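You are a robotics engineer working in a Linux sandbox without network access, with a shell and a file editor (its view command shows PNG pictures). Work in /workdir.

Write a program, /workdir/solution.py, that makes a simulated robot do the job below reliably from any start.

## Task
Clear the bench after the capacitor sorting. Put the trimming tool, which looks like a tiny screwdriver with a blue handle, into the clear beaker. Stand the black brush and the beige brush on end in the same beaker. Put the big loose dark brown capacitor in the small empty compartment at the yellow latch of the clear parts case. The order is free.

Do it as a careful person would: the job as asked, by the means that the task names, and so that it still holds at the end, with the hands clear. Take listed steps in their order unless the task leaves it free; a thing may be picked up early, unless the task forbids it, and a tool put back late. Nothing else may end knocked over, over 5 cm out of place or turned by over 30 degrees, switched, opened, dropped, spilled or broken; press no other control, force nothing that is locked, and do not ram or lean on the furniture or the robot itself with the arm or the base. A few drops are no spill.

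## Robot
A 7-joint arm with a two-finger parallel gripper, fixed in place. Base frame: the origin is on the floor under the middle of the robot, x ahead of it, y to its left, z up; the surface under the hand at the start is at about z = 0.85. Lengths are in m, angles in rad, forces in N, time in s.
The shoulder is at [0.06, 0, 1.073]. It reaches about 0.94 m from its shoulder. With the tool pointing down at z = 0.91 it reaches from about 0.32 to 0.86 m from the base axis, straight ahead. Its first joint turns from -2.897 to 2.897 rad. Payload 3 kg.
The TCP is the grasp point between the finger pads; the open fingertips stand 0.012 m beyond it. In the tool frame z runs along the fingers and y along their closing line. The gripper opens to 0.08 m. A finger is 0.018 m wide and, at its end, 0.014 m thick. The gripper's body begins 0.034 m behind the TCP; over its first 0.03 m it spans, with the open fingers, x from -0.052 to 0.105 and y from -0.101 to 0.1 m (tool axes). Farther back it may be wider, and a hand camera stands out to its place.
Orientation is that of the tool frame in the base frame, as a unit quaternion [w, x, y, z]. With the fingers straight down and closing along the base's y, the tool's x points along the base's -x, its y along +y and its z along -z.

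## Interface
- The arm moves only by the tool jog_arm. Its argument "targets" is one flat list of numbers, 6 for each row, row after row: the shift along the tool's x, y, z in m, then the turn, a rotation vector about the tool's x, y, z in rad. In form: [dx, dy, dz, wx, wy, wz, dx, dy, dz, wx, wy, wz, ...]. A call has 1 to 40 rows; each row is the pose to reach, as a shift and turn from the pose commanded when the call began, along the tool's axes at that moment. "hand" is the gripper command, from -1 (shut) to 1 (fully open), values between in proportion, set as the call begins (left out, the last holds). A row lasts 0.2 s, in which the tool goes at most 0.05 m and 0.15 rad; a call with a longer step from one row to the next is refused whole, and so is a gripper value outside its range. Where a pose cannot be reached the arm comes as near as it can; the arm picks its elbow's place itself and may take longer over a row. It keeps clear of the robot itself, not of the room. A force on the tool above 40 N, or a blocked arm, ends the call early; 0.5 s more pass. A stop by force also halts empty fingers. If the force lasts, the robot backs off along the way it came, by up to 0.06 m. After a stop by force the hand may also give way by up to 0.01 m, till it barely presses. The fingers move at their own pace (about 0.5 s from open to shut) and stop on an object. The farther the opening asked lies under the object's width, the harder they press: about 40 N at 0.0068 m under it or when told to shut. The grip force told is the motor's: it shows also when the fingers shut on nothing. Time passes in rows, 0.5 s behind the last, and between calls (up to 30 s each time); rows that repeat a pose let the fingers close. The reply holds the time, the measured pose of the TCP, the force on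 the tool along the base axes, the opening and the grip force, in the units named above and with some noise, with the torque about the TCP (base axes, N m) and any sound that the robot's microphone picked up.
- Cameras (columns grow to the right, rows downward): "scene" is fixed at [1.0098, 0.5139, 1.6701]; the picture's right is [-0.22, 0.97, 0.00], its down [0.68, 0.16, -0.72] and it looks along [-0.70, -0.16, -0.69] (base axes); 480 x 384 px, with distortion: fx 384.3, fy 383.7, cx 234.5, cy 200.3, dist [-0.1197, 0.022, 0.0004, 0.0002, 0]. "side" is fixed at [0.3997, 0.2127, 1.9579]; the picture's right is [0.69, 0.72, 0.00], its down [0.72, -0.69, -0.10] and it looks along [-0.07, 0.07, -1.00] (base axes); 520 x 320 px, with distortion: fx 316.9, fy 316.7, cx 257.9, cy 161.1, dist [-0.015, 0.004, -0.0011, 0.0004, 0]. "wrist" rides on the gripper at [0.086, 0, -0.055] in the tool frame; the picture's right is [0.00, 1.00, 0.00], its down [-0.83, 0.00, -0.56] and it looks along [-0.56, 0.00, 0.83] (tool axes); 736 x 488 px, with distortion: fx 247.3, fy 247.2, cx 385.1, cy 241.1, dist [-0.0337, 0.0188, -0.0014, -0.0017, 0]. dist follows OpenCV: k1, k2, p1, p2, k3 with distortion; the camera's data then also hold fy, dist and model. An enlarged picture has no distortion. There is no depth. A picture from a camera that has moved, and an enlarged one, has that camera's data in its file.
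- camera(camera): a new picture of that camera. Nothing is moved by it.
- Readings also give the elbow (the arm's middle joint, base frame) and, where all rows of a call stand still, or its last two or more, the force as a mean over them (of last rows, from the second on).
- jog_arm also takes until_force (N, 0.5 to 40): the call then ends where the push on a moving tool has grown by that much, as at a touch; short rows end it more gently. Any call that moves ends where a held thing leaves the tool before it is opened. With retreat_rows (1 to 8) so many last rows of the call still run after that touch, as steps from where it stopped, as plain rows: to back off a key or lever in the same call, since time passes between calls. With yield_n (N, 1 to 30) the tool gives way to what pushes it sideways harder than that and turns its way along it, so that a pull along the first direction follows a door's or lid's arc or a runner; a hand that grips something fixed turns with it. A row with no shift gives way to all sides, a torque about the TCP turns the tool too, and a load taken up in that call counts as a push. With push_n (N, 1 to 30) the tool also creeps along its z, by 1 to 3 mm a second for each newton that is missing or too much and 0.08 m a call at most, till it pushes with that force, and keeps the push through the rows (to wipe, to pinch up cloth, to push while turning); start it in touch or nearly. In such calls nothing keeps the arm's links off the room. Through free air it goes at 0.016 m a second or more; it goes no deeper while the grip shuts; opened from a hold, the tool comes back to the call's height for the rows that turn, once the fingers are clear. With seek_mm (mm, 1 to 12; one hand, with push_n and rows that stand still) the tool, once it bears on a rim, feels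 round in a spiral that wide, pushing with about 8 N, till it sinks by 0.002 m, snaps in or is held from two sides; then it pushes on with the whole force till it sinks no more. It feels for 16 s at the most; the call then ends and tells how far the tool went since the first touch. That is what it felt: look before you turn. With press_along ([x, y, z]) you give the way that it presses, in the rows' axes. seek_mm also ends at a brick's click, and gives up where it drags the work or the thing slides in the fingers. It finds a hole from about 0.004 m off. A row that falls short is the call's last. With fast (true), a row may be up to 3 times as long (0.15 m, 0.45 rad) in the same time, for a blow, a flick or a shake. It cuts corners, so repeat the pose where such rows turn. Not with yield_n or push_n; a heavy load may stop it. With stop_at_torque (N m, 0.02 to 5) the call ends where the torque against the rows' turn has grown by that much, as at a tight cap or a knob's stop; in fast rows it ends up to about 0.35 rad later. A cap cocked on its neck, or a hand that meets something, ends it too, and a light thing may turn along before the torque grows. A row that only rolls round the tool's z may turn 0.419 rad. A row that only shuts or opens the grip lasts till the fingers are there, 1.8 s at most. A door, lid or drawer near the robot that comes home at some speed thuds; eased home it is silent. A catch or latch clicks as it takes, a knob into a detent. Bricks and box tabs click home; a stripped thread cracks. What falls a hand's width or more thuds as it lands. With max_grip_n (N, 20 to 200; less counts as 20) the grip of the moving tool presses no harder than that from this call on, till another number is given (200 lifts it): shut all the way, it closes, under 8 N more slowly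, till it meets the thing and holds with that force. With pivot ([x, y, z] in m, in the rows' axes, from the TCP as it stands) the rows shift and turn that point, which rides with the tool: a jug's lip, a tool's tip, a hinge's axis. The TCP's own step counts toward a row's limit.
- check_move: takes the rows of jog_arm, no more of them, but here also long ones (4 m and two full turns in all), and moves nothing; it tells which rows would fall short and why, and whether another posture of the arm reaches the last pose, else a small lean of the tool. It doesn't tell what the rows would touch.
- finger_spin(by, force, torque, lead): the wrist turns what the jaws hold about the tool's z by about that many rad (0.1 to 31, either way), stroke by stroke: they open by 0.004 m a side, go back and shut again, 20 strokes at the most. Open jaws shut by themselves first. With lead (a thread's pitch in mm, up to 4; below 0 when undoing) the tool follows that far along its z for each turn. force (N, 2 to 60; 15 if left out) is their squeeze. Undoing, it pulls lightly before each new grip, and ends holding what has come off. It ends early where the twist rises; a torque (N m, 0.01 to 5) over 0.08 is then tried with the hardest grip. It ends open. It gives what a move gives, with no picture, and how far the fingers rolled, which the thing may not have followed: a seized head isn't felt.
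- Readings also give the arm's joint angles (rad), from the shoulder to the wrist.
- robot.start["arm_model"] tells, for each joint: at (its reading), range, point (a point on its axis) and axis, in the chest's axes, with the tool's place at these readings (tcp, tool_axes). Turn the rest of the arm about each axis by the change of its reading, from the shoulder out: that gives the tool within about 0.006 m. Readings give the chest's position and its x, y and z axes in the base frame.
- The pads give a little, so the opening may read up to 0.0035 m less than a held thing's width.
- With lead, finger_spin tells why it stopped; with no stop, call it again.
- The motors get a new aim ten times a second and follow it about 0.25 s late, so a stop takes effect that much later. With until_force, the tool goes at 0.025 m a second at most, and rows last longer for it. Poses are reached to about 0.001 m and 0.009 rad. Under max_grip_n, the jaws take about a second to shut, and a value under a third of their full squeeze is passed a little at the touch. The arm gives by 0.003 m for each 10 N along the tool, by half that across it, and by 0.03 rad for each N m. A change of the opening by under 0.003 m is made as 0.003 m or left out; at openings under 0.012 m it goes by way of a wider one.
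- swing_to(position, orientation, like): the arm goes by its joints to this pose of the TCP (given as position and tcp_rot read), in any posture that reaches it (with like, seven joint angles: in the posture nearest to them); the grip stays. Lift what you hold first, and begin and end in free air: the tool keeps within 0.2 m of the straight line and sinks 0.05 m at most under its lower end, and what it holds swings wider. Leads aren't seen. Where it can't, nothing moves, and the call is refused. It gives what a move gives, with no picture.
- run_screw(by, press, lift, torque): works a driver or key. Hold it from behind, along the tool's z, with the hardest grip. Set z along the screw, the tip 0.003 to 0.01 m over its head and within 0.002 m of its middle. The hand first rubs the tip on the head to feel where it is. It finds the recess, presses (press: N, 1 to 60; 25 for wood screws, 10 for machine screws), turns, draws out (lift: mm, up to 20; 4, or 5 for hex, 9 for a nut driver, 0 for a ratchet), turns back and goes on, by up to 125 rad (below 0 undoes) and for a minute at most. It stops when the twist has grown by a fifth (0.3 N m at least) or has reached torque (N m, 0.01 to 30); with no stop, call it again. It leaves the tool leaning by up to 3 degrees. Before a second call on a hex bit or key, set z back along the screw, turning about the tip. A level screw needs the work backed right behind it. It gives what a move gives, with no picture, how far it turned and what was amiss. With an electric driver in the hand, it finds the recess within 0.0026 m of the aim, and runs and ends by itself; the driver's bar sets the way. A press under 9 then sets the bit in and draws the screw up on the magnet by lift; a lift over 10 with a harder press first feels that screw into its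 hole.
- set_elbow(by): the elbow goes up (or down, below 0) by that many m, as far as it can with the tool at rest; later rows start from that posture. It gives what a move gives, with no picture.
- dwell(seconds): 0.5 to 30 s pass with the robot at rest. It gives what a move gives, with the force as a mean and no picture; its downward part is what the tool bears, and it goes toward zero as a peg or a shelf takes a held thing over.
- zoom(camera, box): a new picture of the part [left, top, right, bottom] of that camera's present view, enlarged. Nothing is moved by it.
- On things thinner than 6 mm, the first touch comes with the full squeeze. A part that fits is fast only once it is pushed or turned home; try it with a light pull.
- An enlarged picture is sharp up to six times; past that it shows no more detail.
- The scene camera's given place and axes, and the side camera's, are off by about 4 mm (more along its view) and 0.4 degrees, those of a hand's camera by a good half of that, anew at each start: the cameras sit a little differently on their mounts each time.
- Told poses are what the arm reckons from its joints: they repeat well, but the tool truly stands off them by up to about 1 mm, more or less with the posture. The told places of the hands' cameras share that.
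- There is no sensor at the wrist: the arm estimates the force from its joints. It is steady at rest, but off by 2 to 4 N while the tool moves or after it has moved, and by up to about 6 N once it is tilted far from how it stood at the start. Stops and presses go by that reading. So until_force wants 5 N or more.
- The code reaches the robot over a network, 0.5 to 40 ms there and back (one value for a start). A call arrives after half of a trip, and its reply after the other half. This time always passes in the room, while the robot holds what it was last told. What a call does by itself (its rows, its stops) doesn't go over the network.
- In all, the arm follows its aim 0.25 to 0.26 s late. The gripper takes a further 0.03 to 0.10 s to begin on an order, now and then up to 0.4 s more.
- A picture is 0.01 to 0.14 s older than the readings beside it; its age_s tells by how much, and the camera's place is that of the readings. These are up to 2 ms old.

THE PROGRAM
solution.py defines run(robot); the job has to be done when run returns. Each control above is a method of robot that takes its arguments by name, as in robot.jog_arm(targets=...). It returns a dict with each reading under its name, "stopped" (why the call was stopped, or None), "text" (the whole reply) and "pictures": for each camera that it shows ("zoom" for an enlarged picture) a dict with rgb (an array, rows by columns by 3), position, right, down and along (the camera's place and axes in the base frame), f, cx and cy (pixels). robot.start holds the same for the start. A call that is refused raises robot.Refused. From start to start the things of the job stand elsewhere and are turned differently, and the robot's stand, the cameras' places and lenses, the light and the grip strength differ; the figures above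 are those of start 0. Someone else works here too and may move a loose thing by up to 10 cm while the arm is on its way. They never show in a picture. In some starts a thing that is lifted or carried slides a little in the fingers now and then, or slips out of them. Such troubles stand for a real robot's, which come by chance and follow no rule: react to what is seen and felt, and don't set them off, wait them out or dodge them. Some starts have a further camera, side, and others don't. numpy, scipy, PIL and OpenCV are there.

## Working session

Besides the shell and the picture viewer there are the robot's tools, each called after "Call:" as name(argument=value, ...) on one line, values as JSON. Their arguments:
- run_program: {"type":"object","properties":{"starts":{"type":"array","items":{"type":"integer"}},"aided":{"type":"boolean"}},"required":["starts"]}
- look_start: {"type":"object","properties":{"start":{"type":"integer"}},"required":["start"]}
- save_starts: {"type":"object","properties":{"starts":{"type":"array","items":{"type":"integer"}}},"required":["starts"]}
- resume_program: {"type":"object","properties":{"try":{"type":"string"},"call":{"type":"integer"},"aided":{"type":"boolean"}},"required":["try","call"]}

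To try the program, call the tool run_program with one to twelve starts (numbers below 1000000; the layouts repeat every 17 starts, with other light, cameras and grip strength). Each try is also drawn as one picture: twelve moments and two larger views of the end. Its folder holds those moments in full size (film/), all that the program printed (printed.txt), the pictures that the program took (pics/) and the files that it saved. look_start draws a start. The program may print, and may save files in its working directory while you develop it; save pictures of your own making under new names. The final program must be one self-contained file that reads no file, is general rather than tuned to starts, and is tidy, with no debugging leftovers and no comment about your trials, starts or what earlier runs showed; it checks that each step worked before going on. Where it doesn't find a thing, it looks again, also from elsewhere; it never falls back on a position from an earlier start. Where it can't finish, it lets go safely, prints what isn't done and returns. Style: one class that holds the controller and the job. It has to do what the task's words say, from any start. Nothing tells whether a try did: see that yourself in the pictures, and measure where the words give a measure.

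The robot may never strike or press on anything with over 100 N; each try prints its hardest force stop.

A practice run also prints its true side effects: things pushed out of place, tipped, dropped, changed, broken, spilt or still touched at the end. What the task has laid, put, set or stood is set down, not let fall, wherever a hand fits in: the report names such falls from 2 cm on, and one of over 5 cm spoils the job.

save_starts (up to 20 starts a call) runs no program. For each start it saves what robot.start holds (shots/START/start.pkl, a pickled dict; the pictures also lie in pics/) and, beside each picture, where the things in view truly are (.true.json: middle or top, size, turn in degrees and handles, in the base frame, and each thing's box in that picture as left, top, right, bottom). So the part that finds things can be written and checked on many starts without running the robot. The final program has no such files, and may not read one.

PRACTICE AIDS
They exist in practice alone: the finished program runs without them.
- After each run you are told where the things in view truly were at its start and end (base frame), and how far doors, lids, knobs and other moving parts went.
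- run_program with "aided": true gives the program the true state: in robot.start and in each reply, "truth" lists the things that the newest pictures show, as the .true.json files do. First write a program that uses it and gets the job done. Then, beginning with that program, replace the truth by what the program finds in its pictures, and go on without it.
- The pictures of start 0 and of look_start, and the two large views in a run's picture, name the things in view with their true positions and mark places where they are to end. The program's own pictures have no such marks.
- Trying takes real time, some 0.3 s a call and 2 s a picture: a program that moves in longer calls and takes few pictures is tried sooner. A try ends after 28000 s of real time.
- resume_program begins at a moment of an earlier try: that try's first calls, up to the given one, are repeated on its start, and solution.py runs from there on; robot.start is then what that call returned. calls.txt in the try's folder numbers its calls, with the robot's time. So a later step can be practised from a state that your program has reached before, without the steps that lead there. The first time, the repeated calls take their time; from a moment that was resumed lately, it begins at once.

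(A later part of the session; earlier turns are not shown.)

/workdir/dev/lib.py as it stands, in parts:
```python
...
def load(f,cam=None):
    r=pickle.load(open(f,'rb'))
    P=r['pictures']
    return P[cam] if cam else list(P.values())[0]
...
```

Call:
run_program(starts=[100,101,102,103,104,105,106,107,108,109,110,111], aided=false)

```text
start 100: the program ran to its end; ended at 223 s after 130 calls; force stops 0; side effects: none; picture: runs/017_start100/film.png
truly, at the start (base frame, m): trimming tool middle [0.288, 0.463, 0.854], turned 65.0 degrees; lab beaker middle [0.483, 0.101, 0.897], turned 96.0 degrees; board brush middle [0.122, 0.461, 0.855], turned -144.0 degrees; flux brush middle [0.579, 0.091, 0.855], turned -130.0 degrees; 4700 microfarad radial capacitor middle [0.218, 0.626, 0.859], turned 97.0 degrees; empty latch compartment top [0.48, 0.677, 0.852], turned -60.0 degrees; 680 microfarad radial capacitor middle [0.43, 0.485, 0.856], turned 166.0 degrees; 680 microfarad radial capacitor middle [0.43, 0.505, 0.858], turned 143.0 degrees; 680 microfarad radial capacitor middle [0.459, 0.492, 0.859], turned 139.0 degrees; 680 microfarad radial capacitor middle [0.418, 0.502, 0.856], turned -50.0 degrees; 680 microfarad radial capacitor middle [0.466, 0.502, 0.86], turned 141.0 degrees; 680 microfarad radial capacitor middle [0.443, 0.513, 0.856], turned 142.0 degrees; 680 microfarad radial capacitor middle [0.423, 0.52, 0.856], turned -37.0 degrees; 680 microfarad radial capacitor middle [0.461, 0.515, 0.86], turned 173.0 degrees; 680 microfarad radial capacitor middle [0.454, 0.524, 0.859], turned -89.0 degrees; 680 microfarad radial capacitor middle [0.495, 0.48, 0.856], turned -105.0 degrees
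truly, at the end (base frame, m): trimming tool middle [0.478, 0.102, 0.884], turned -104.0 degrees; lab beaker middle [0.483, 0.101, 0.897], turned 96.0 degrees; board brush middle [0.477, 0.103, 0.915], turned 143.0 degrees; flux brush middle [0.491, 0.103, 0.92], turned -170.0 degrees; 4700 microfarad radial capacitor middle [0.476, 0.685, 0.861], turned 122.0 degrees; empty latch compartment top [0.48, 0.677, 0.852], turned -60.0 degrees; case latch middle [0.44, 0.654, 0.907], slid to 0.0 (shut 0.012, open 0.0); film capacitor middle [0.389, 0.646, 0.861], turned 168.0 degrees; 22 microfarad axial capacitor middle [0.421, 0.727, 0.874], turned -42.0 degrees; film capacitor middle [0.419, 0.627, 0.861], turned -135.0 degrees; 47 microfarad 25 volt radial capacitor middle [0.435, 0.704, 0.864], turned -47.0 degrees; film capacitor middle [0.413, 0.67, 0.854], turned 131.0 degrees; film capacitor middle [0.402, 0.655, 0.854], turned -48.0 degrees; film capacitor middle [0.399, 0.619, 0.861], turned -64.0 degrees; 470 microfarad 25 volt radial capacitor middle [0.423, 0.723, 0.866], turned -131.0 degrees; bead capacitor middle [0.448, 0.71, 0.864], turned -12.0 degrees
truly, parts that move: case latch slides from 12 (shut) to 0 (open) mm: 0 at the start, 0 to 0 on the way, 0 at the end; alcohol pump dish slides from 0 (shut) to 7 (open) mm: -0 at the start, -0 to -0 on the way, -0 at the end; fan switch slides from 0 (shut) to 14 (open) mm: 0 at the start, 0 to 0 on the way, 0 at the end; fan rotor turns from 0 (shut) to 360 (open) degrees: -0 at the start, -0 to -0 on the way, -0 at the end
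Putting away the trimming tool.
Putting away the black brush.
Putting away the beige brush.
Putting away the capacitor.
The bench is cleared.

start 101: the program ran to its end; ended at 268 s after 164 calls; force stops 0; side effects: none; picture: runs/017_start101/film.png
truly, at the start (base frame, m): trimming tool middle [-0.012, 0.501, 0.854], turned 157.0 degrees; lab beaker middle [0.522, 0.198, 0.897], turned 62.0 degrees; board brush middle [0.171, 0.443, 0.855], turned -168.0 degrees; flux brush middle [0.217, 0.306, 0.855], turned 159.0 degrees; 4700 microfarad radial capacitor middle [0.09, 0.589, 0.859], turned -82.0 degrees; empty latch compartment top [0.409, 0.677, 0.852], turned -60.0 degrees
truly, at the end (base frame, m): trimming tool middle [0.521, 0.197, 0.884], turned -103.0 degrees; lab beaker middle [0.52, 0.197, 0.897], turned 61.0 degrees; board brush middle [0.533, 0.205, 0.916], turned 89.0 degrees; flux brush middle [0.531, 0.188, 0.916], turned 14.0 degrees; 4700 microfarad radial capacitor middle [0.401, 0.678, 0.861], turned -60.0 degrees; empty latch compartment top [0.409, 0.677, 0.852], turned -60.0 degrees; case latch middle [0.369, 0.653, 0.907], slid to 0.0 (shut 0.012, open 0.0); 47 microfarad 25 volt radial capacitor middle [0.363, 0.704, 0.864], turned -48.0 degrees; 22 microfarad axial capacitor middle [0.343, 0.725, 0.869], turned -47.0 degrees; 470 microfarad 25 volt radial capacitor middle [0.352, 0.723, 0.866], turned -131.0 degrees; film capacitor middle [0.318, 0.646, 0.861], turned 168.0 degrees; bead capacitor middle [0.377, 0.71, 0.864], turned -12.0 degrees; film capacitor middle [0.342, 0.67, 0.854], turned 131.0 degrees; film capacitor middle [0.349, 0.627, 0.861], turned -135.0 degrees; 22 microfarad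 radial capacitor middle [0.384, 0.726, 0.869], turned 11.0 degrees; film capacitor middle [0.332, 0.655, 0.854], turned -48.0 degrees
truly, parts that move: alcohol pump dish slides from 0 (shut) to 7 (open) mm: -0 at the start, -0 to -0 on the way, -0 at the end; fan switch slides from 0 (shut) to 14 (open) mm: 0 at the start, 0 to 0 on the way, 0 at the end; case latch slides from 12 (shut) to 0 (open) mm: 0 at the start, 0 to 0 on the way, 0 at the end
Putting away the trimming tool.
Putting away the black brush.
Trouble: it slipped from the fingers.
Putting away the black brush.
Putting away the beige brush.
Putting away the capacitor.
The bench is cleared.

start 102: the program ran to its end; ended at 292 s after 184 calls; force stops 0; side effects: none; picture: runs/017_start102/film.png
truly, at the start (base frame, m): trimming tool middle [0.047, 0.546, 0.854], turned 73.0 degrees; lab beaker middle [0.488, 0.281, 0.897], turned -23.0 degrees; board brush middle [0.256, 0.564, 0.855], turned -160.0 degrees; flux brush middle [0.501, 0.119, 0.855], turned -55.0 degrees; 4700 microfarad radial capacitor middle [0.132, 0.61, 0.859], turned -118.0 degrees; empty latch compartment top [0.445, 0.713, 0.852], turned -60.0 degrees
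truly, at the end (base frame, m): trimming tool middle [0.49, 0.28, 0.884], turned -131.0 degrees; lab beaker middle [0.489, 0.281, 0.897], turned -23.0 degrees; board brush middle [0.484, 0.284, 0.92], turned -19.0 degrees; flux brush middle [0.498, 0.261, 0.92], turned -22.0 degrees; 4700 microfarad radial capacitor middle [0.445, 0.711, 0.861], turned -58.0 degrees; empty latch compartment top [0.445, 0.713, 0.852], turned -60.0 degrees; case latch middle [0.405, 0.689, 0.907], slid to 0.0 (shut 0.012, open 0.0); film capacitor middle [0.354, 0.681, 0.861], turned 168.0 degrees; film capacitor middle [0.384, 0.662, 0.861], turned -135.0 degrees; film capacitor middle [0.363, 0.654, 0.861], turned -64.0 degrees; film capacitor middle [0.367, 0.691, 0.854], turned -48.0 degrees; film capacitor middle [0.388, 0.67, 0.854], turned -149.0 degrees; film capacitor middle [0.348, 0.67, 0.854], turned 77.0 degrees; film capacitor middle [0.377, 0.705, 0.854], turned 131.0 degrees; film capacitor middle [0.384, 0.633, 0.861], turned -165.0 degrees; film capacitor middle [0.346, 0.711, 0.854], turned 130.0 degrees
truly, parts that move: alcohol pump dish slides from 0 (shut) to 7 (open) mm: -0 at the start, -0 to -0 on the way, -0 at the end; case latch slides from 12 (shut) to 0 (open) mm: 0 at the start, 0 to 0 on the way, 0 at the end; fan switch slides from 0 (shut) to 14 (open) mm: 0 at the start, 0 to 0 on the way, 0 at the end
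Putting away the trimming tool.
Putting away the black brush.
Trouble: it slipped from the fingers.
Putting away the black brush.
Putting away the beige brush.
Trouble: the hand finds no way in.
Putting away the beige brush.
Trouble: the hand finds no way in.
Putting away the beige brush.
Putting away the capacitor.
The bench is cleared.

start 103: the program ran to its end; ended at 244 s after 151 calls; force stops 0; side effects: none; picture: runs/017_start103/film.png
truly, at the start (base frame, m): trimming tool middle [0.15, 0.445, 0.854], turned -22.0 degrees; lab beaker middle [0.417, 0.214, 0.897], turned -130.0 degrees; board brush middle [0.326, 0.424, 0.855], turned -131.0 degrees; flux brush middle [0.271, 0.302, 0.855], turned -83.0 degrees; 4700 microfarad radial capacitor middle [0.145, 0.611, 0.859], turned 139.0 degrees; empty latch compartment top [0.445, 0.713, 0.852], turned -60.0 degrees; 680 microfarad radial capacitor middle [0.395, 0.521, 0.856], turned 166.0 degrees; 680 microfarad radial capacitor middle [0.424, 0.527, 0.859], turned 139.0 degrees; 680 microfarad radial capacitor middle [0.43, 0.537, 0.86], turned 141.0 degrees; 680 microfarad radial capacitor middle [0.395, 0.541, 0.858], turned 143.0 degrees; 680 microfarad radial capacitor middle [0.46, 0.516, 0.856], turned -105.0 degrees; 680 microfarad radial capacitor middle [0.408, 0.548, 0.856], turned 142.0 degrees; 680 microfarad radial capacitor middle [0.382, 0.538, 0.856], turned -50.0 degrees; 680 microfarad radial capacitor middle [0.426, 0.551, 0.86], turned 173.0 degrees; 680 microfarad radial capacitor middle [0.452, 0.53, 0.856], turned -97.0 degrees; 680 microfarad radial capacitor middle [0.435, 0.562, 0.859], turned 173.0 degrees
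truly, at the end (base frame, m): trimming tool middle [0.417, 0.219, 0.885], turned 8.0 degrees; lab beaker middle [0.417, 0.214, 0.897], turned -130.0 degrees; board brush middle [0.418, 0.22, 0.914], turned 97.0 degrees; flux brush middle [0.431, 0.228, 0.919], turned 105.0 degrees; 4700 microfarad radial capacitor middle [0.442, 0.722, 0.861], turned 115.0 degrees; empty latch compartment top [0.445, 0.713, 0.852], turned -60.0 degrees; case latch middle [0.405, 0.689, 0.907], slid to 0.0 (shut 0.012, open 0.0); film capacitor middle [0.354, 0.681, 0.861], turned 168.0 degrees; film capacitor middle [0.384, 0.662, 0.861], turned -135.0 degrees; film capacitor middle [0.363, 0.654, 0.861], turned -64.0 degrees; film capacitor middle [0.367, 0.691, 0.854], turned -48.0 degrees; film capacitor middle [0.388, 0.67, 0.854], turned -149.0 degrees; film capacitor middle [0.348, 0.67, 0.854], turned 77.0 degrees; film capacitor middle [0.384, 0.633, 0.861], turned -165.0 degrees; film capacitor middle [0.377, 0.705, 0.854], turned 131.0 degrees; film capacitor middle [0.402, 0.684, 0.855], turned 121.0 degrees
truly, parts that move: alcohol pump dish slides from 0 (shut) to 7 (open) mm: -0 at the start, -0 to -0 on the way, -0 at the end; case latch slides from 12 (shut) to 0 (open) mm: 0 at the start, 0 to 0 on the way, 0 at the end
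Putting away the trimming tool.
Putting away the black brush.
Trouble: the fingers did not close on it.
Putting away the black brush.
Putting away the beige brush.
Putting away the capacitor.
The bench is cleared.

start 104: the program ran to its end; ended at 185 s after 113 calls; force stops 0; side effects: none; picture: runs/017_start104/film.png
truly, at the start (base frame, m): trimming tool middle [0.224, 0.518, 0.854], turned -82.0 degrees; lab beaker middle [0.292, 0.31, 0.897], turned 109.0 degrees; board brush middle [0.166, 0.578, 0.855], turned -137.0 degrees; flux brush middle [0.419, 0.271, 0.855], turned 13.0 degrees; 4700 microfarad radial capacitor middle [0.097, 0.597, 0.859], turned 132.0 degrees; empty latch compartment top [0.409, 0.678, 0.852], turned -60.0 degrees
truly, at the end (base frame, m): trimming tool middle [0.279, 0.322, 0.894], turned -40.0 degrees; lab beaker middle [0.292, 0.31, 0.897], turned 109.0 degrees; board brush middle [0.284, 0.313, 0.914], turned 179.0 degrees; flux brush middle [0.293, 0.305, 0.92], turned 111.0 degrees; 4700 microfarad radial capacitor middle [0.402, 0.685, 0.861], turned 119.0 degrees; empty latch compartment top [0.409, 0.678, 0.852], turned -60.0 degrees; case latch middle [0.369, 0.654, 0.907], slid to 0.0 (shut 0.012, open 0.0); 22 microfarad axial capacitor middle [0.35, 0.727, 0.874], turned -42.0 degrees; 47 microfarad 25 volt radial capacitor middle [0.364, 0.704, 0.864], turned -47.0 degrees; 470 microfarad 25 volt radial capacitor middle [0.352, 0.723, 0.866], turned -131.0 degrees; bead capacitor middle [0.377, 0.71, 0.864], turned -12.0 degrees; film capacitor middle [0.318, 0.646, 0.861], turned 168.0 degrees; 22 microfarad radial capacitor middle [0.384, 0.727, 0.869], turned 12.0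 degrees; film capacitor middle [0.342, 0.67, 0.854], turned 131.0 degrees; 22 microfarad radial capacitor middle [0.361, 0.73, 0.866], turned -57.0 degrees; film capacitor middle [0.348, 0.627, 0.861], turned -135.0 degrees
truly, parts that move: alcohol pump dish slides from 0 (shut) to 7 (open) mm: -0 at the start, -0 to -0 on the way, -0 at the end; fan switch slides from 0 (shut) to 14 (open) mm: 0 at the start, 0 to 0 on the way, 0 at the end; case latch slides from 12 (shut) to 0 (open) mm: 0 at the start, 0 to 0 on the way, 0 at the end
Putting away the trimming tool.
Putting away the black brush.
Putting away the beige brush.
Putting away the capacitor.
The bench is cleared.

start 105: the program ran to its end; ended at 265 s after 163 calls; force stops 0; side effects: none; picture: runs/017_start105/film.png
truly, at the start (base frame, m): trimming tool middle [-0.03, 0.576, 0.854], turned 166.0 degrees; lab beaker middle [0.24, 0.274, 0.897], turned 118.0 degrees; board brush middle [0.097, 0.442, 0.855], turned -180.0 degrees; flux brush middle [0.32, 0.352, 0.855], turned -25.0 degrees; 4700 microfarad radial capacitor middle [0.073, 0.664, 0.859], turned -64.0 degrees; empty latch compartment top [0.374, 0.713, 0.852], turned -60.0 degrees
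truly, at the end (base frame, m): trimming tool middle [0.237, 0.27, 0.884], turned -32.0 degrees; lab beaker middle [0.24, 0.274, 0.897], turned 118.0 degrees; board brush middle [0.239, 0.279, 0.92], turned -164.0 degrees; flux brush middle [0.249, 0.283, 0.92], turned 175.0 degrees; 4700 microfarad radial capacitor middle [0.372, 0.718, 0.861], turned -58.0 degrees; empty latch compartment top [0.374, 0.713, 0.852], turned -60.0 degrees; case latch middle [0.334, 0.689, 0.907], slid to 0.0 (shut 0.012, open 0.0); 22 microfarad axial capacitor middle [0.315, 0.763, 0.874], turned -42.0 degrees; 47 microfarad 25 volt radial capacitor middle [0.329, 0.74, 0.864], turned -47.0 degrees; film capacitor middle [0.283, 0.681, 0.861], turned 168.0 degrees; 470 microfarad 25 volt radial capacitor middle [0.317, 0.759, 0.866], turned -131.0 degrees; bead capacitor middle [0.342, 0.745, 0.864], turned -12.0 degrees; film capacitor middle [0.313, 0.662, 0.861], turned -135.0 degrees; film capacitor middle [0.307, 0.705, 0.854], turned 131.0 degrees; 22 microfarad radial capacitor middle [0.349, 0.762, 0.869], turned 12.0 degrees; film capacitor middle [0.331, 0.684, 0.855], turned 121.0 degrees
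truly, parts that move: fan switch slides from 0 (shut) to 14 (open) mm: 0 at the start, 0 to 0 on the way, 0 at the end; alcohol pump dish slides from 0 (shut) to 7 (open) mm: -0 at the start, -0 to -0 on the way, -0 at the end; case latch slides from 12 (shut) to 0 (open) mm: 0 at the start, 0 to 0 on the way, 0 at the end
Putting away the trimming tool.
Putting away the black brush.
Putting away the beige brush.
Trouble: the hand finds no way in.
Putting away the beige brush.
Trouble: the hand finds no way in.
Putting away the beige brush.
Putting away the capacitor.
The bench is cleared.

start 106: the program ran to its end; ended at 239 s after 149 calls; force stops 0; side effects: none; picture: runs/017_start106/film.png
truly, at the start (base frame, m): trimming tool middle [0.163, 0.525, 0.854], turned 20.0 degrees; lab beaker middle [0.418, 0.221, 0.897], turned -115.0 degrees; board brush middle [0.231, 0.4, 0.855], turned -147.0 degrees; flux brush middle [0.489, 0.302, 0.855], turned 113.0 degrees; 4700 microfarad radial capacitor middle [0.071, 0.551, 0.859], turned 102.0 degrees; empty latch compartment top [0.445, 0.713, 0.852], turned -60.0 degrees
truly, at the end (base frame, m): trimming tool middle [0.413, 0.224, 0.89], turned -84.0 degrees; lab beaker middle [0.418, 0.221, 0.897], turned -115.0 degrees; board brush middle [0.415, 0.225, 0.914], turned 110.0 degrees; flux brush middle [0.426, 0.221, 0.92], turned 177.0 degrees; 4700 microfarad radial capacitor middle [0.441, 0.723, 0.861], turned 120.0 degrees; empty latch compartment top [0.445, 0.713, 0.852], turned -60.0 degrees; case latch middle [0.405, 0.689, 0.907], slid to 0.0 (shut 0.012, open 0.0); film capacitor middle [0.354, 0.681, 0.861], turned 168.0 degrees; film capacitor middle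 [0.384, 0.662, 0.861], turned -135.0 degrees; film capacitor middle [0.363, 0.654, 0.861], turned -64.0 degrees; film capacitor middle [0.367, 0.691, 0.854], turned -48.0 degrees; film capacitor middle [0.388, 0.67, 0.854], turned -149.0 degrees; film capacitor middle [0.384, 0.633, 0.861], turned -165.0 degrees; film capacitor middle [0.348, 0.67, 0.854], turned 77.0 degrees; film capacitor middle [0.377, 0.705, 0.854], turned 131.0 degrees; film capacitor middle [0.346, 0.711, 0.854], turned 130.0 degrees
truly, parts that move: alcohol pump dish slides from 0 (shut) to 7 (open) mm: -0 at the start, -0 to -0 on the way, -0 at the end; case latch slides from 12 (shut) to 0 (open) mm: 0 at the start, 0 to 0 on the way, 0 at the end; fan switch slides from 0 (shut) to 14 (open) mm: 0 at the start, 0 to 0 on the way, 0 at the end
Putting away the trimming tool.
Putting away the black brush.
Putting away the beige brush.
Trouble: the fingers did not close on it.
Putting away the beige brush.
Putting away the capacitor.
The bench is cleared.

start 107: the program ran to its end; ended at 245 s after 145 calls; force stops 0; side effects: none; picture: runs/017_start107/film.png
truly, at the start (base frame, m): trimming tool middle [0.15, 0.525, 0.854], turned 150.0 degrees; lab beaker middle [0.335, 0.27, 0.897], turned -152.0 degrees; board brush middle [0.232, 0.43, 0.855], turned -148.0 degrees; flux brush middle [0.487, 0.29, 0.855], turned 24.0 degrees; 4700 microfarad radial capacitor middle [0.135, 0.624, 0.859], turned 78.0 degrees; empty latch compartment top [0.445, 0.713, 0.852], turned -60.0 degrees; 680 microfarad radial capacitor middle [0.382, 0.538, 0.856], turned -50.0 degrees
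truly, at the end (base frame, m): trimming tool middle [0.33, 0.265, 0.884], turned -57.0 degrees; lab beaker middle [0.335, 0.269, 0.897], turned -152.0 degrees; board brush middle [0.329, 0.271, 0.915], turned 164.0 degrees; flux brush middle [0.329, 0.289, 0.919], turned 170.0 degrees; 4700 microfarad radial capacitor middle [0.44, 0.722, 0.861], turned 121.0 degrees; empty latch compartment top [0.445, 0.713, 0.852], turned -60.0 degrees; case latch middle [0.404, 0.689, 0.907], slid to 0.0 (shut 0.012, open 0.0); film capacitor middle [0.353, 0.682, 0.861], turned 168.0 degrees; film capacitor middle [0.384, 0.662, 0.861], turned -135.0 degrees; film capacitor middle [0.363, 0.654, 0.861], turned -64.0 degrees; film capacitor middle [0.367, 0.691, 0.854], turned -47.0 degrees; film capacitor middle [0.348, 0.67, 0.854], turned 77.0 degrees; film capacitor middle [0.387, 0.67, 0.854], turned -149.0 degrees; film capacitor middle [0.377, 0.705, 0.854], turned 131.0 degrees; film capacitor middle [0.384, 0.633, 0.861], turned -165.0 degrees; film capacitor middle [0.401, 0.684, 0.855], turned 121.0 degrees
truly, parts that move: alcohol pump dish slides from 0 (shut) to 7 (open) mm: -0 at the start, -0 to -0 on the way, -0 at the end; case latch slides from 12 (shut) to 0 (open) mm: 0 at the start, 0 to 0 on the way, 0 at the end
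Putting away the trimming tool.
Putting away the black brush.
Trouble: it is no longer under the hand.
Putting away the black brush.
Putting away the beige brush.
Putting away the capacitor.
The bench is cleared.

start 108: the program ran to its end; ended at 237 s after 147 calls; force stops 0; side effects: none; picture: runs/017_start108/film.png
truly, at the start (base frame, m): trimming tool middle [0.276, 0.415, 0.854], turned -160.0 degrees; lab beaker middle [0.375, 0.234, 0.897], turned -128.0 degrees; board brush middle [0.095, 0.456, 0.855], turned -50.0 degrees; flux brush middle [0.46, 0.188, 0.855], turned 61.0 degrees; 4700 microfarad radial capacitor middle [0.178, 0.601, 0.859], turned -160.0 degrees; empty latch compartment top [0.48, 0.677, 0.852], turned -60.0 degrees; 680 microfarad radial capacitor middle [0.418, 0.502, 0.856], turned -50.0 degrees; 680 microfarad radial capacitor middle [0.43, 0.485, 0.856], turned 166.0 degrees; 680 microfarad radial capacitor middle [0.43, 0.505, 0.858], turned 143.0 degrees; 680 microfarad radial capacitor middle [0.423, 0.52, 0.856], turned -37.0 degrees; 680 microfarad radial capacitor middle [0.459, 0.492, 0.859], turned 139.0 degrees; 680 microfarad radial capacitor middle [0.443, 0.513, 0.856], turned 142.0 degrees; 680 microfarad radial capacitor middle [0.466, 0.502, 0.86], turned 141.0 degrees; 680 microfarad radial capacitor middle [0.429, 0.53, 0.856], turned -89.0 degrees; 680 microfarad radial capacitor middle [0.441, 0.529, 0.86], turned -89.0 degrees; 680 microfarad radial capacitor middle [0.454, 0.524, 0.859], turned -89.0 degrees
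truly, at the end (base frame, m): trimming tool middle [0.358, 0.241, 0.894], turned -23.0 degrees; lab beaker middle [0.375, 0.234, 0.897], turned -128.0 degrees; board brush middle [0.368, 0.245, 0.917], turned 118.0 degrees; flux brush middle [0.367, 0.225, 0.916], turned -180.0 degrees; 4700 microfarad radial capacitor middle [0.473, 0.684, 0.861], turned 118.0 degrees; empty latch compartment top [0.48, 0.677, 0.852], turned -60.0 degrees; case latch middle [0.44, 0.654, 0.907], slid to -0.0 (shut 0.012, open 0.0); film capacitor middle [0.389, 0.646, 0.861], turned 168.0 degrees; 22 microfarad axial capacitor middle [0.421, 0.727, 0.874], turned -42.0 degrees; film capacitor middle [0.419, 0.627, 0.861], turned -135.0 degrees; 47 microfarad 25 volt radial capacitor middle [0.435, 0.704, 0.864], turned -47.0 degrees; film capacitor middle [0.413, 0.67, 0.854], turned 131.0 degrees; film capacitor middle [0.402, 0.655, 0.854], turned -48.0 degrees; 470 microfarad 25 volt radial capacitor middle [0.423, 0.723, 0.866], turned -131.0 degrees; film capacitor middle [0.399, 0.619, 0.861], turned -64.0 degrees; bead capacitor middle [0.448, 0.71, 0.864], turned -12.0 degrees
truly, parts that move: case latch slides from 12 (shut) to 0 (open) mm: 0 at the start, 0 to 0 on the way, -0 at the end; alcohol pump dish slides from 0 (shut) to 7 (open) mm: -0 at the start, -0 to -0 on the way, -0 at the end
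Putting away the trimming tool.
Putting away the black brush.
Putting away the beige brush.
Putting away the capacitor.
The bench is cleared.

start 109: the program ran to its end; ended at 244 s after 146 calls; force stops 0; side effects: none; picture: runs/017_start109/film.png
truly, at the start (base frame, m): trimming tool middle [0.462, 0.329, 0.854], turned 83.0 degrees; lab beaker middle [0.511, -0.226, 0.897], turned -81.0 degrees; board brush middle [0.36, 0.257, 0.855], turned 45.0 degrees; flux brush middle [0.504, -0.046, 0.855], turned -174.0 degrees; 4700 microfarad radial capacitor middle [0.394, 0.364, 0.859], turned 141.0 degrees; empty latch compartment top [0.768, 0.189, 0.852], turned -105.0 degrees; 1000 microfarad axial capacitor middle [0.575, 0.402, 0.857], turned -27.0 degrees; 1000 microfarad axial capacitor middle [0.578, 0.435, 0.862], turned 22.0 degrees; 1000 microfarad axial capacitor middle [0.598, 0.386, 0.858], turned -14.0 degrees; 1000 microfarad axial capacitor middle [0.6, 0.366, 0.857], turned -14.0 degrees; 1000 microfarad axial capacitor middle [0.589, 0.422, 0.857], turned -160.0 degrees; 1000 microfarad axial capacitor middle [0.611, 0.412, 0.857], turned 44.0 degrees
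truly, at the end (base frame, m): trimming tool middle [0.523, -0.213, 0.894], turned -120.0 degrees; lab beaker middle [0.511, -0.226, 0.897], turned -81.0 degrees; board brush middle [0.526, -0.231, 0.917], turned -8.0 degrees; flux brush middle [0.512, -0.236, 0.915], turned -54.0 degrees; 4700 microfarad radial capacitor middle [0.774, 0.191, 0.861], turned 64.0 degrees; empty latch compartment top [0.768, 0.189, 0.852], turned -105.0 degrees; case latch middle [0.724, 0.201, 0.907], slid to 0.0 (shut 0.012, open 0.0); 22 microfarad axial capacitor middle [0.762, 0.266, 0.874], turned -87.0 degrees; 47 microfarad 25 volt radial capacitor middle [0.755, 0.241, 0.864], turned -92.0 degrees; 470 microfarad 25 volt radial capacitor middle [0.761, 0.262, 0.866], turned -176.0 degrees; bead capacitor middle [0.769, 0.235, 0.864], turned -57.0 degrees; 22 microfarad radial capacitor middle [0.786, 0.242, 0.869], turned -33.0 degrees; film capacitor middle [0.682, 0.232, 0.861], turned 123.0 degrees; film capacitor middle [0.715, 0.232, 0.854], turned 86.0 degrees; 22 microfarad radial capacitor middle [0.772, 0.26, 0.866], turned -102.0 degrees; 470 microfarad 25 volt radial capacitor middle [0.766, 0.251, 0.86], turned 6.0 degrees
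truly, parts that move: fan switch slides from 0 (shut) to 14 (open) mm: 0 at the start, 0 to 0 on the way, 0 at the end; case latch slides from 12 (shut) to 0 (open) mm: 0 at the start, 0 to 0 on the way, 0 at the end; alcohol pump dish slides from 0 (shut) to 7 (open) mm: -0 at the start, -0 to -0 on the way, -0 at the end
Putting away the trimming tool.
Putting away the black brush.
Putting away the beige brush.
Putting away the capacitor.
The bench is cleared.

start 110: the program ran to its end; ended at 248 s after 152 calls; force stops 0; side effects: none; picture: runs/017_start110/film.png
truly, at the start (base frame, m): trimming tool middle [0.064, 0.502, 0.854], turned 131.0 degrees; lab beaker middle [0.43, 0.387, 0.897], turned 130.0 degrees; board brush middle [0.234, 0.41, 0.855], turned 7.0 degrees; flux brush middle [0.419, 0.208, 0.855], turned -95.0 degrees; 4700 microfarad radial capacitor middle [0.075, 0.592, 0.859], turned -119.0 degrees; empty latch compartment top [0.445, 0.713, 0.852], turned -60.0 degrees; 680 microfarad radial capacitor middle [0.395, 0.521, 0.856], turned 166.0 degrees; 680 microfarad radial capacitor middle [0.424, 0.527, 0.859], turned 139.0 degrees; 680 microfarad radial capacitor middle [0.43, 0.537, 0.86], turned 141.0 degrees; 680 microfarad radial capacitor middle [0.395, 0.541, 0.858], turned 143.0 degrees; 680 microfarad radial capacitor middle [0.46, 0.516, 0.856], turned -105.0 degrees; 680 microfarad radial capacitor middle [0.408, 0.548, 0.856], turned 142.0 degrees; 680 microfarad radial capacitor middle [0.382, 0.538, 0.856], turned -50.0 degrees; 680 microfarad radial capacitor middle [0.452, 0.53, 0.856], turned -97.0 degrees; 680 microfarad radial capacitor middle [0.426, 0.551, 0.86], turned 173.0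 degrees; 680 microfarad radial capacitor middle [0.435, 0.562, 0.859], turned 173.0 degrees
truly, at the end (base frame, m): trimming tool middle [0.432, 0.407, 0.894], turned -75.0 degrees; lab beaker middle [0.43, 0.387, 0.897], turned 130.0 degrees; board brush middle [0.439, 0.399, 0.918], turned 68.0 degrees; flux brush middle [0.43, 0.389, 0.919], turned 12.0 degrees; 4700 microfarad radial capacitor middle [0.447, 0.713, 0.861], turned -58.0 degrees; empty latch compartment top [0.445, 0.713, 0.852], turned -60.0 degrees; case latch middle [0.405, 0.689, 0.907], slid to 0.0 (shut 0.012, open 0.0); film capacitor middle [0.354, 0.681, 0.861], turned 168.0 degrees; film capacitor middle [0.384, 0.662, 0.861], turned -135.0 degrees; film capacitor middle [0.363, 0.654, 0.861], turned -64.0 degrees; film capacitor middle [0.367, 0.691, 0.854], turned -48.0 degrees; film capacitor middle [0.388, 0.67, 0.854], turned -149.0 degrees; film capacitor middle [0.348, 0.67, 0.854], turned 77.0 degrees; film capacitor middle [0.377, 0.705, 0.854], turned 131.0 degrees; film capacitor middle [0.384, 0.633, 0.861], turned -165.0 degrees; film capacitor middle [0.402, 0.684, 0.855], turned 121.0 degrees
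truly, parts that move: alcohol pump dish slides from 0 (shut) to 7 (open) mm: -0 at the start, -0 to -0 on the way, -0 at the end; case latch slides from 12 (shut) to 0 (open) mm: 0 at the start, 0 to 0 on the way, 0 at the end
Putting away the trimming tool.
Putting away the black brush.
Putting away the beige brush.
Trouble: it slipped from the fingers.
Putting away the beige brush.
Putting away the capacitor.
The bench is cleared.

start 111: the program ran to its end; ended at 222 s after 138 calls; force stops 0; side effects: none; picture: runs/017_start111/film.png
truly, at the start (base frame, m): trimming tool middle [0.38, 0.147, 0.854], turned -107.0 degrees; lab beaker middle [0.461, -0.042, 0.897], turned 30.0 degrees; board brush middle [0.47, 0.135, 0.855], turned 92.0 degrees; flux brush middle [0.583, -0.147, 0.855], turned -92.0 degrees; 4700 microfarad radial capacitor middle [0.397, 0.411, 0.859], turned -64.0 degrees; empty latch compartment top [0.819, 0.239, 0.852], turned -105.0 degrees
truly, at the end (base frame, m): trimming tool middle [0.459, -0.024, 0.894], turned -85.0 degrees; lab beaker middle [0.462, -0.042, 0.897], turned 30.0 degrees; board brush middle [0.474, -0.033, 0.917], turned 69.0 degrees; flux brush middle [0.459, -0.034, 0.916], turned 65.0 degrees; 4700 microfarad radial capacitor middle [0.82, 0.24, 0.861], turned -104.0 degrees; empty latch compartment top [0.819, 0.239, 0.852], turned -105.0 degrees; case latch middle [0.774, 0.251, 0.907], slid to 0.0 (shut 0.012, open 0.0); film capacitor middle [0.732, 0.282, 0.861], turned 123.0 degrees; film capacitor middle [0.74, 0.246, 0.861], turned -180.0 degrees; 22 microfarad axial capacitor middle [0.812, 0.316, 0.874], turned -87.0 degrees; 47 microfarad 25 volt radial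 capacitor middle [0.805, 0.29, 0.864], turned -92.0 degrees; film capacitor middle [0.766, 0.282, 0.854], turned 86.0 degrees; film capacitor middle [0.72, 0.256, 0.861], turned -109.0 degrees; film capacitor middle [0.748, 0.279, 0.854], turned -93.0 degrees; 470 microfarad 25 volt radial capacitor middle [0.811, 0.312, 0.866], turned -176.0 degrees; film capacitor middle [0.748, 0.25, 0.854], turned 166.0 degrees
truly, parts that move: alcohol pump dish slides from 0 (shut) to 7 (open) mm: -0 at the start, -0 to -0 on the way, -0 at the end; fan switch slides from 0 (shut) to 14 (open) mm: 0 at the start, 0 to 0 on the way, 0 at the end; case latch slides from 12 (shut) to 0 (open) mm: 0 at the start, 0 to 0 on the way, 0 at the end
Putting away the trimming tool.
Putting away the black brush.
Putting away the beige brush.
Putting away the capacitor.
The bench is cleared.
```

View /workdir/runs/017_start102/film.png

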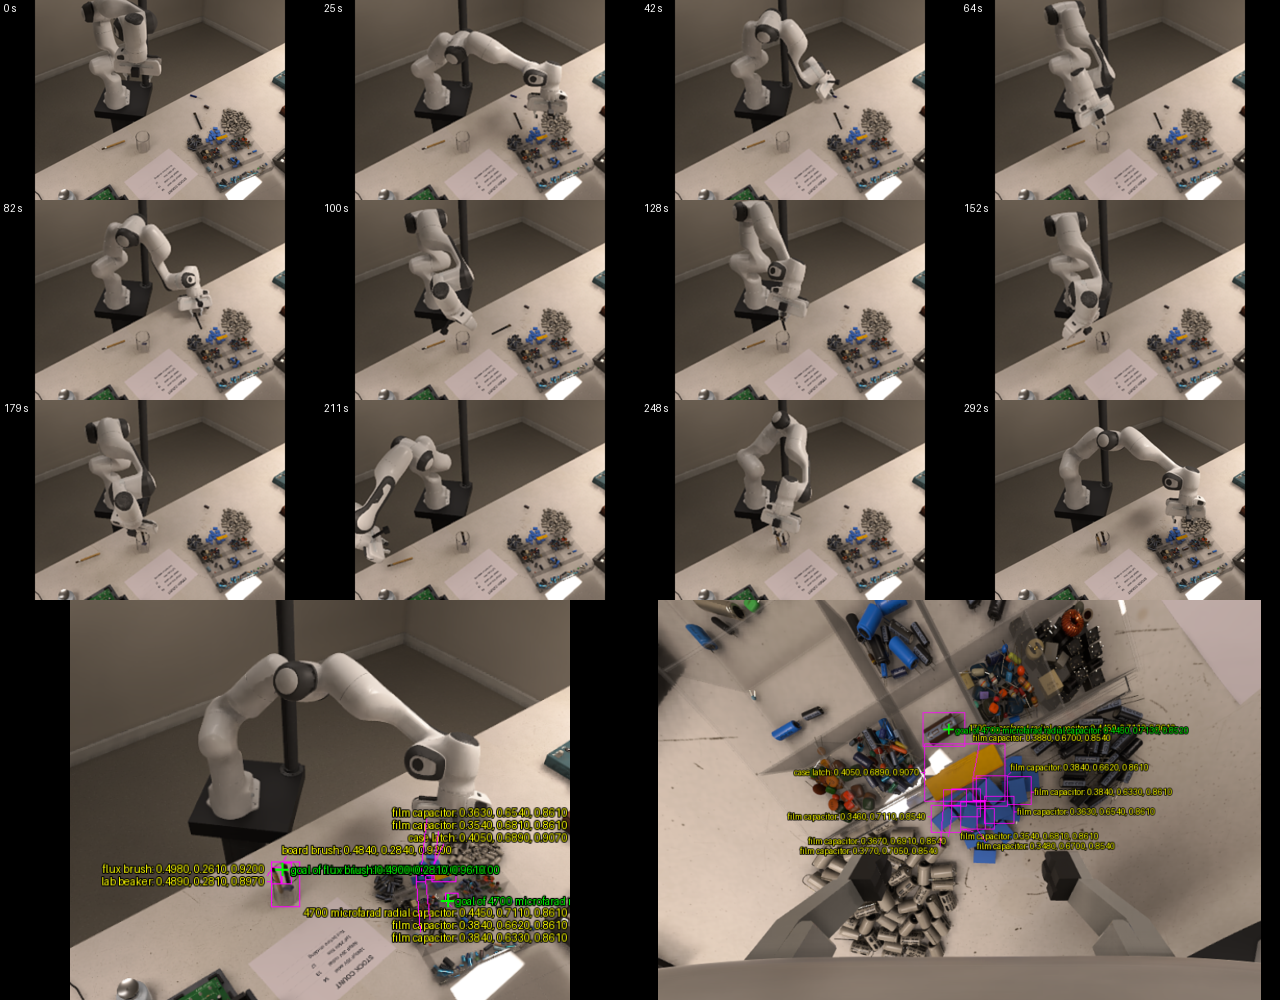

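View /workdir/runs/017_start110/film.png

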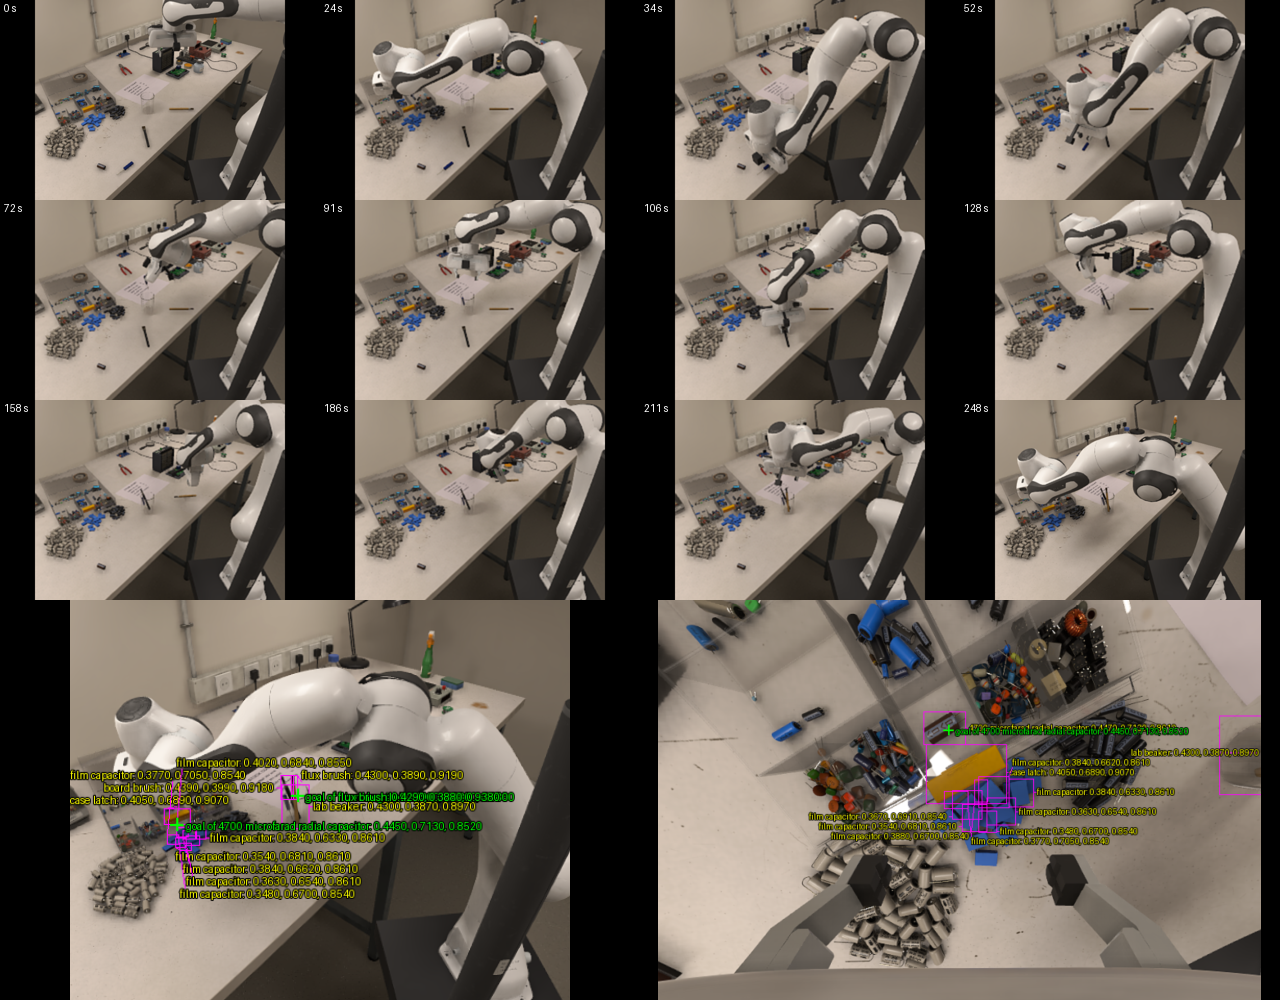

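```bash
cd /workdir && ls runs/017_start102 runs/017_start102/film; ls runs/017_start102/pics | tail -8; tail -5 runs/017_start102/calls.txt | cut -c1-250
```

```text
runs/017_start102:
calls.txt
film
film.png
pics
printed.txt
solution.py

runs/017_start102/film:
00_0s.png
01_25s.png
02_42s.png
03_64s.png
04_82s.png
05_100s.png
06_128s.png
07_152s.png
08_179s.png
09_211s.png
10_248s.png
11_292s.png
196_wrist.json
196_wrist.png
199_wrist.json
199_wrist.png
209_wrist.json
209_wrist.png
216_wrist.json
216_wrist.png
180 285.4 s jog_arm
181 287.1 s jog_arm
182 288.6 s jog_arm
183 291.9 s jog_arm
184 291.9 s camera
```

```bash
cd /workdir && cat > dev/ends.py <<'EOF'
import sys, glob, json, re, numpy as np, cv2
run=sys.argv[1]
rows=[]
spec=json.load(open(sys.argv[2]))
tiles=[]
for s,(bx,by,cx,cy) in spec.items():
    d=f'runs/{run}_start{s}'
    pics=sorted(glob.glob(d+'/pics/*_wrist.json'))
    def proj(j,p):
        v=np.array(p)-j['position']
        z=v@j['along']
        return j['cx']+j['f']*(v@j['right'])/z, j['cy']+j['f']*(v@j['down'])/z, z
    out=[]
    for p,half,lim in (((bx,by,0.92),0.085,0.33),((cx,cy,0.862),0.06,0.3)):
        for f in pics[::-1]:
            j=json.load(open(f)); j=j.get('camera',j) if isinstance(j.get('camera'),dict) else j
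            u,v,z=proj(j,p)
            if 0<z<lim and 200<u<560 and 60<v<400:
                im=cv2.imread(f.replace('.json','.png'))
                r=int(j['f']*half/z)
                t=cv2.resize(cv2.getRectSubPix(im,(2*r,2*r),(u,v)),(210,210),interpolation=cv2.INTER_CUBIC)
                cv2.putText(t,f"{s} {f.split('/')[-1][:3]}",(3,14),0,0.5,(0,255,0),1)
                out.append(t);break
        else: out.append(np.zeros((210,210,3),np.uint8))
    tiles.append(np.hstack(out))
while len(tiles)%3: tiles.append(np.zeros_like(tiles[0]))
cv2.imwrite(f'dev/ends_{run}.png',np.vstack([np.hstack(tiles[i:i+3]) for i in range(0,len(tiles),3)]))
EOF
cat > dev/spec017.json <<'EOF'
{"100":[0.483,0.101,0.48,0.677],"101":[0.52,0.197,0.409,0.677],"102":[0.489,0.281,0.445,0.713],"103":[0.417,0.214,0.445,0.713],"104":[0.292,0.31,0.409,0.678],"105":[0.24,0.274,0.374,0.713],"106":[0.418,0.221,0.445,0.713],"107":[0.335,0.269,0.445,0.713],"108":[0.375,0.234,0.48,0.677],"109":[0.511,-0.226,0.768,0.189],"110":[0.43,0.387,0.445,0.713],"111":[0.462,-0.042,0.819,0.239]}
EOF
cat runs/017_start102/pics/216_wrist.json | head -c 600; ls runs/017_start102/pics | wc -l; python3 dev/ends.py 017 dev/spec017.json
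```

```text
{"position": [0.4298, 0.6876, 1.0704], "right": [0.0373, -0.9993, 0.0036], "down": [-0.9678, -0.0352, 0.2492], "along": [-0.249, -0.0127, -0.9684], "f": 247.3, "cx": 385.1, "cy": 241.1, "fy": 247.2, "dist": [-0.0337, 0.0188, -0.0014, -0.0017, 0], "model": "radial", "age_s": 0.075}94
```

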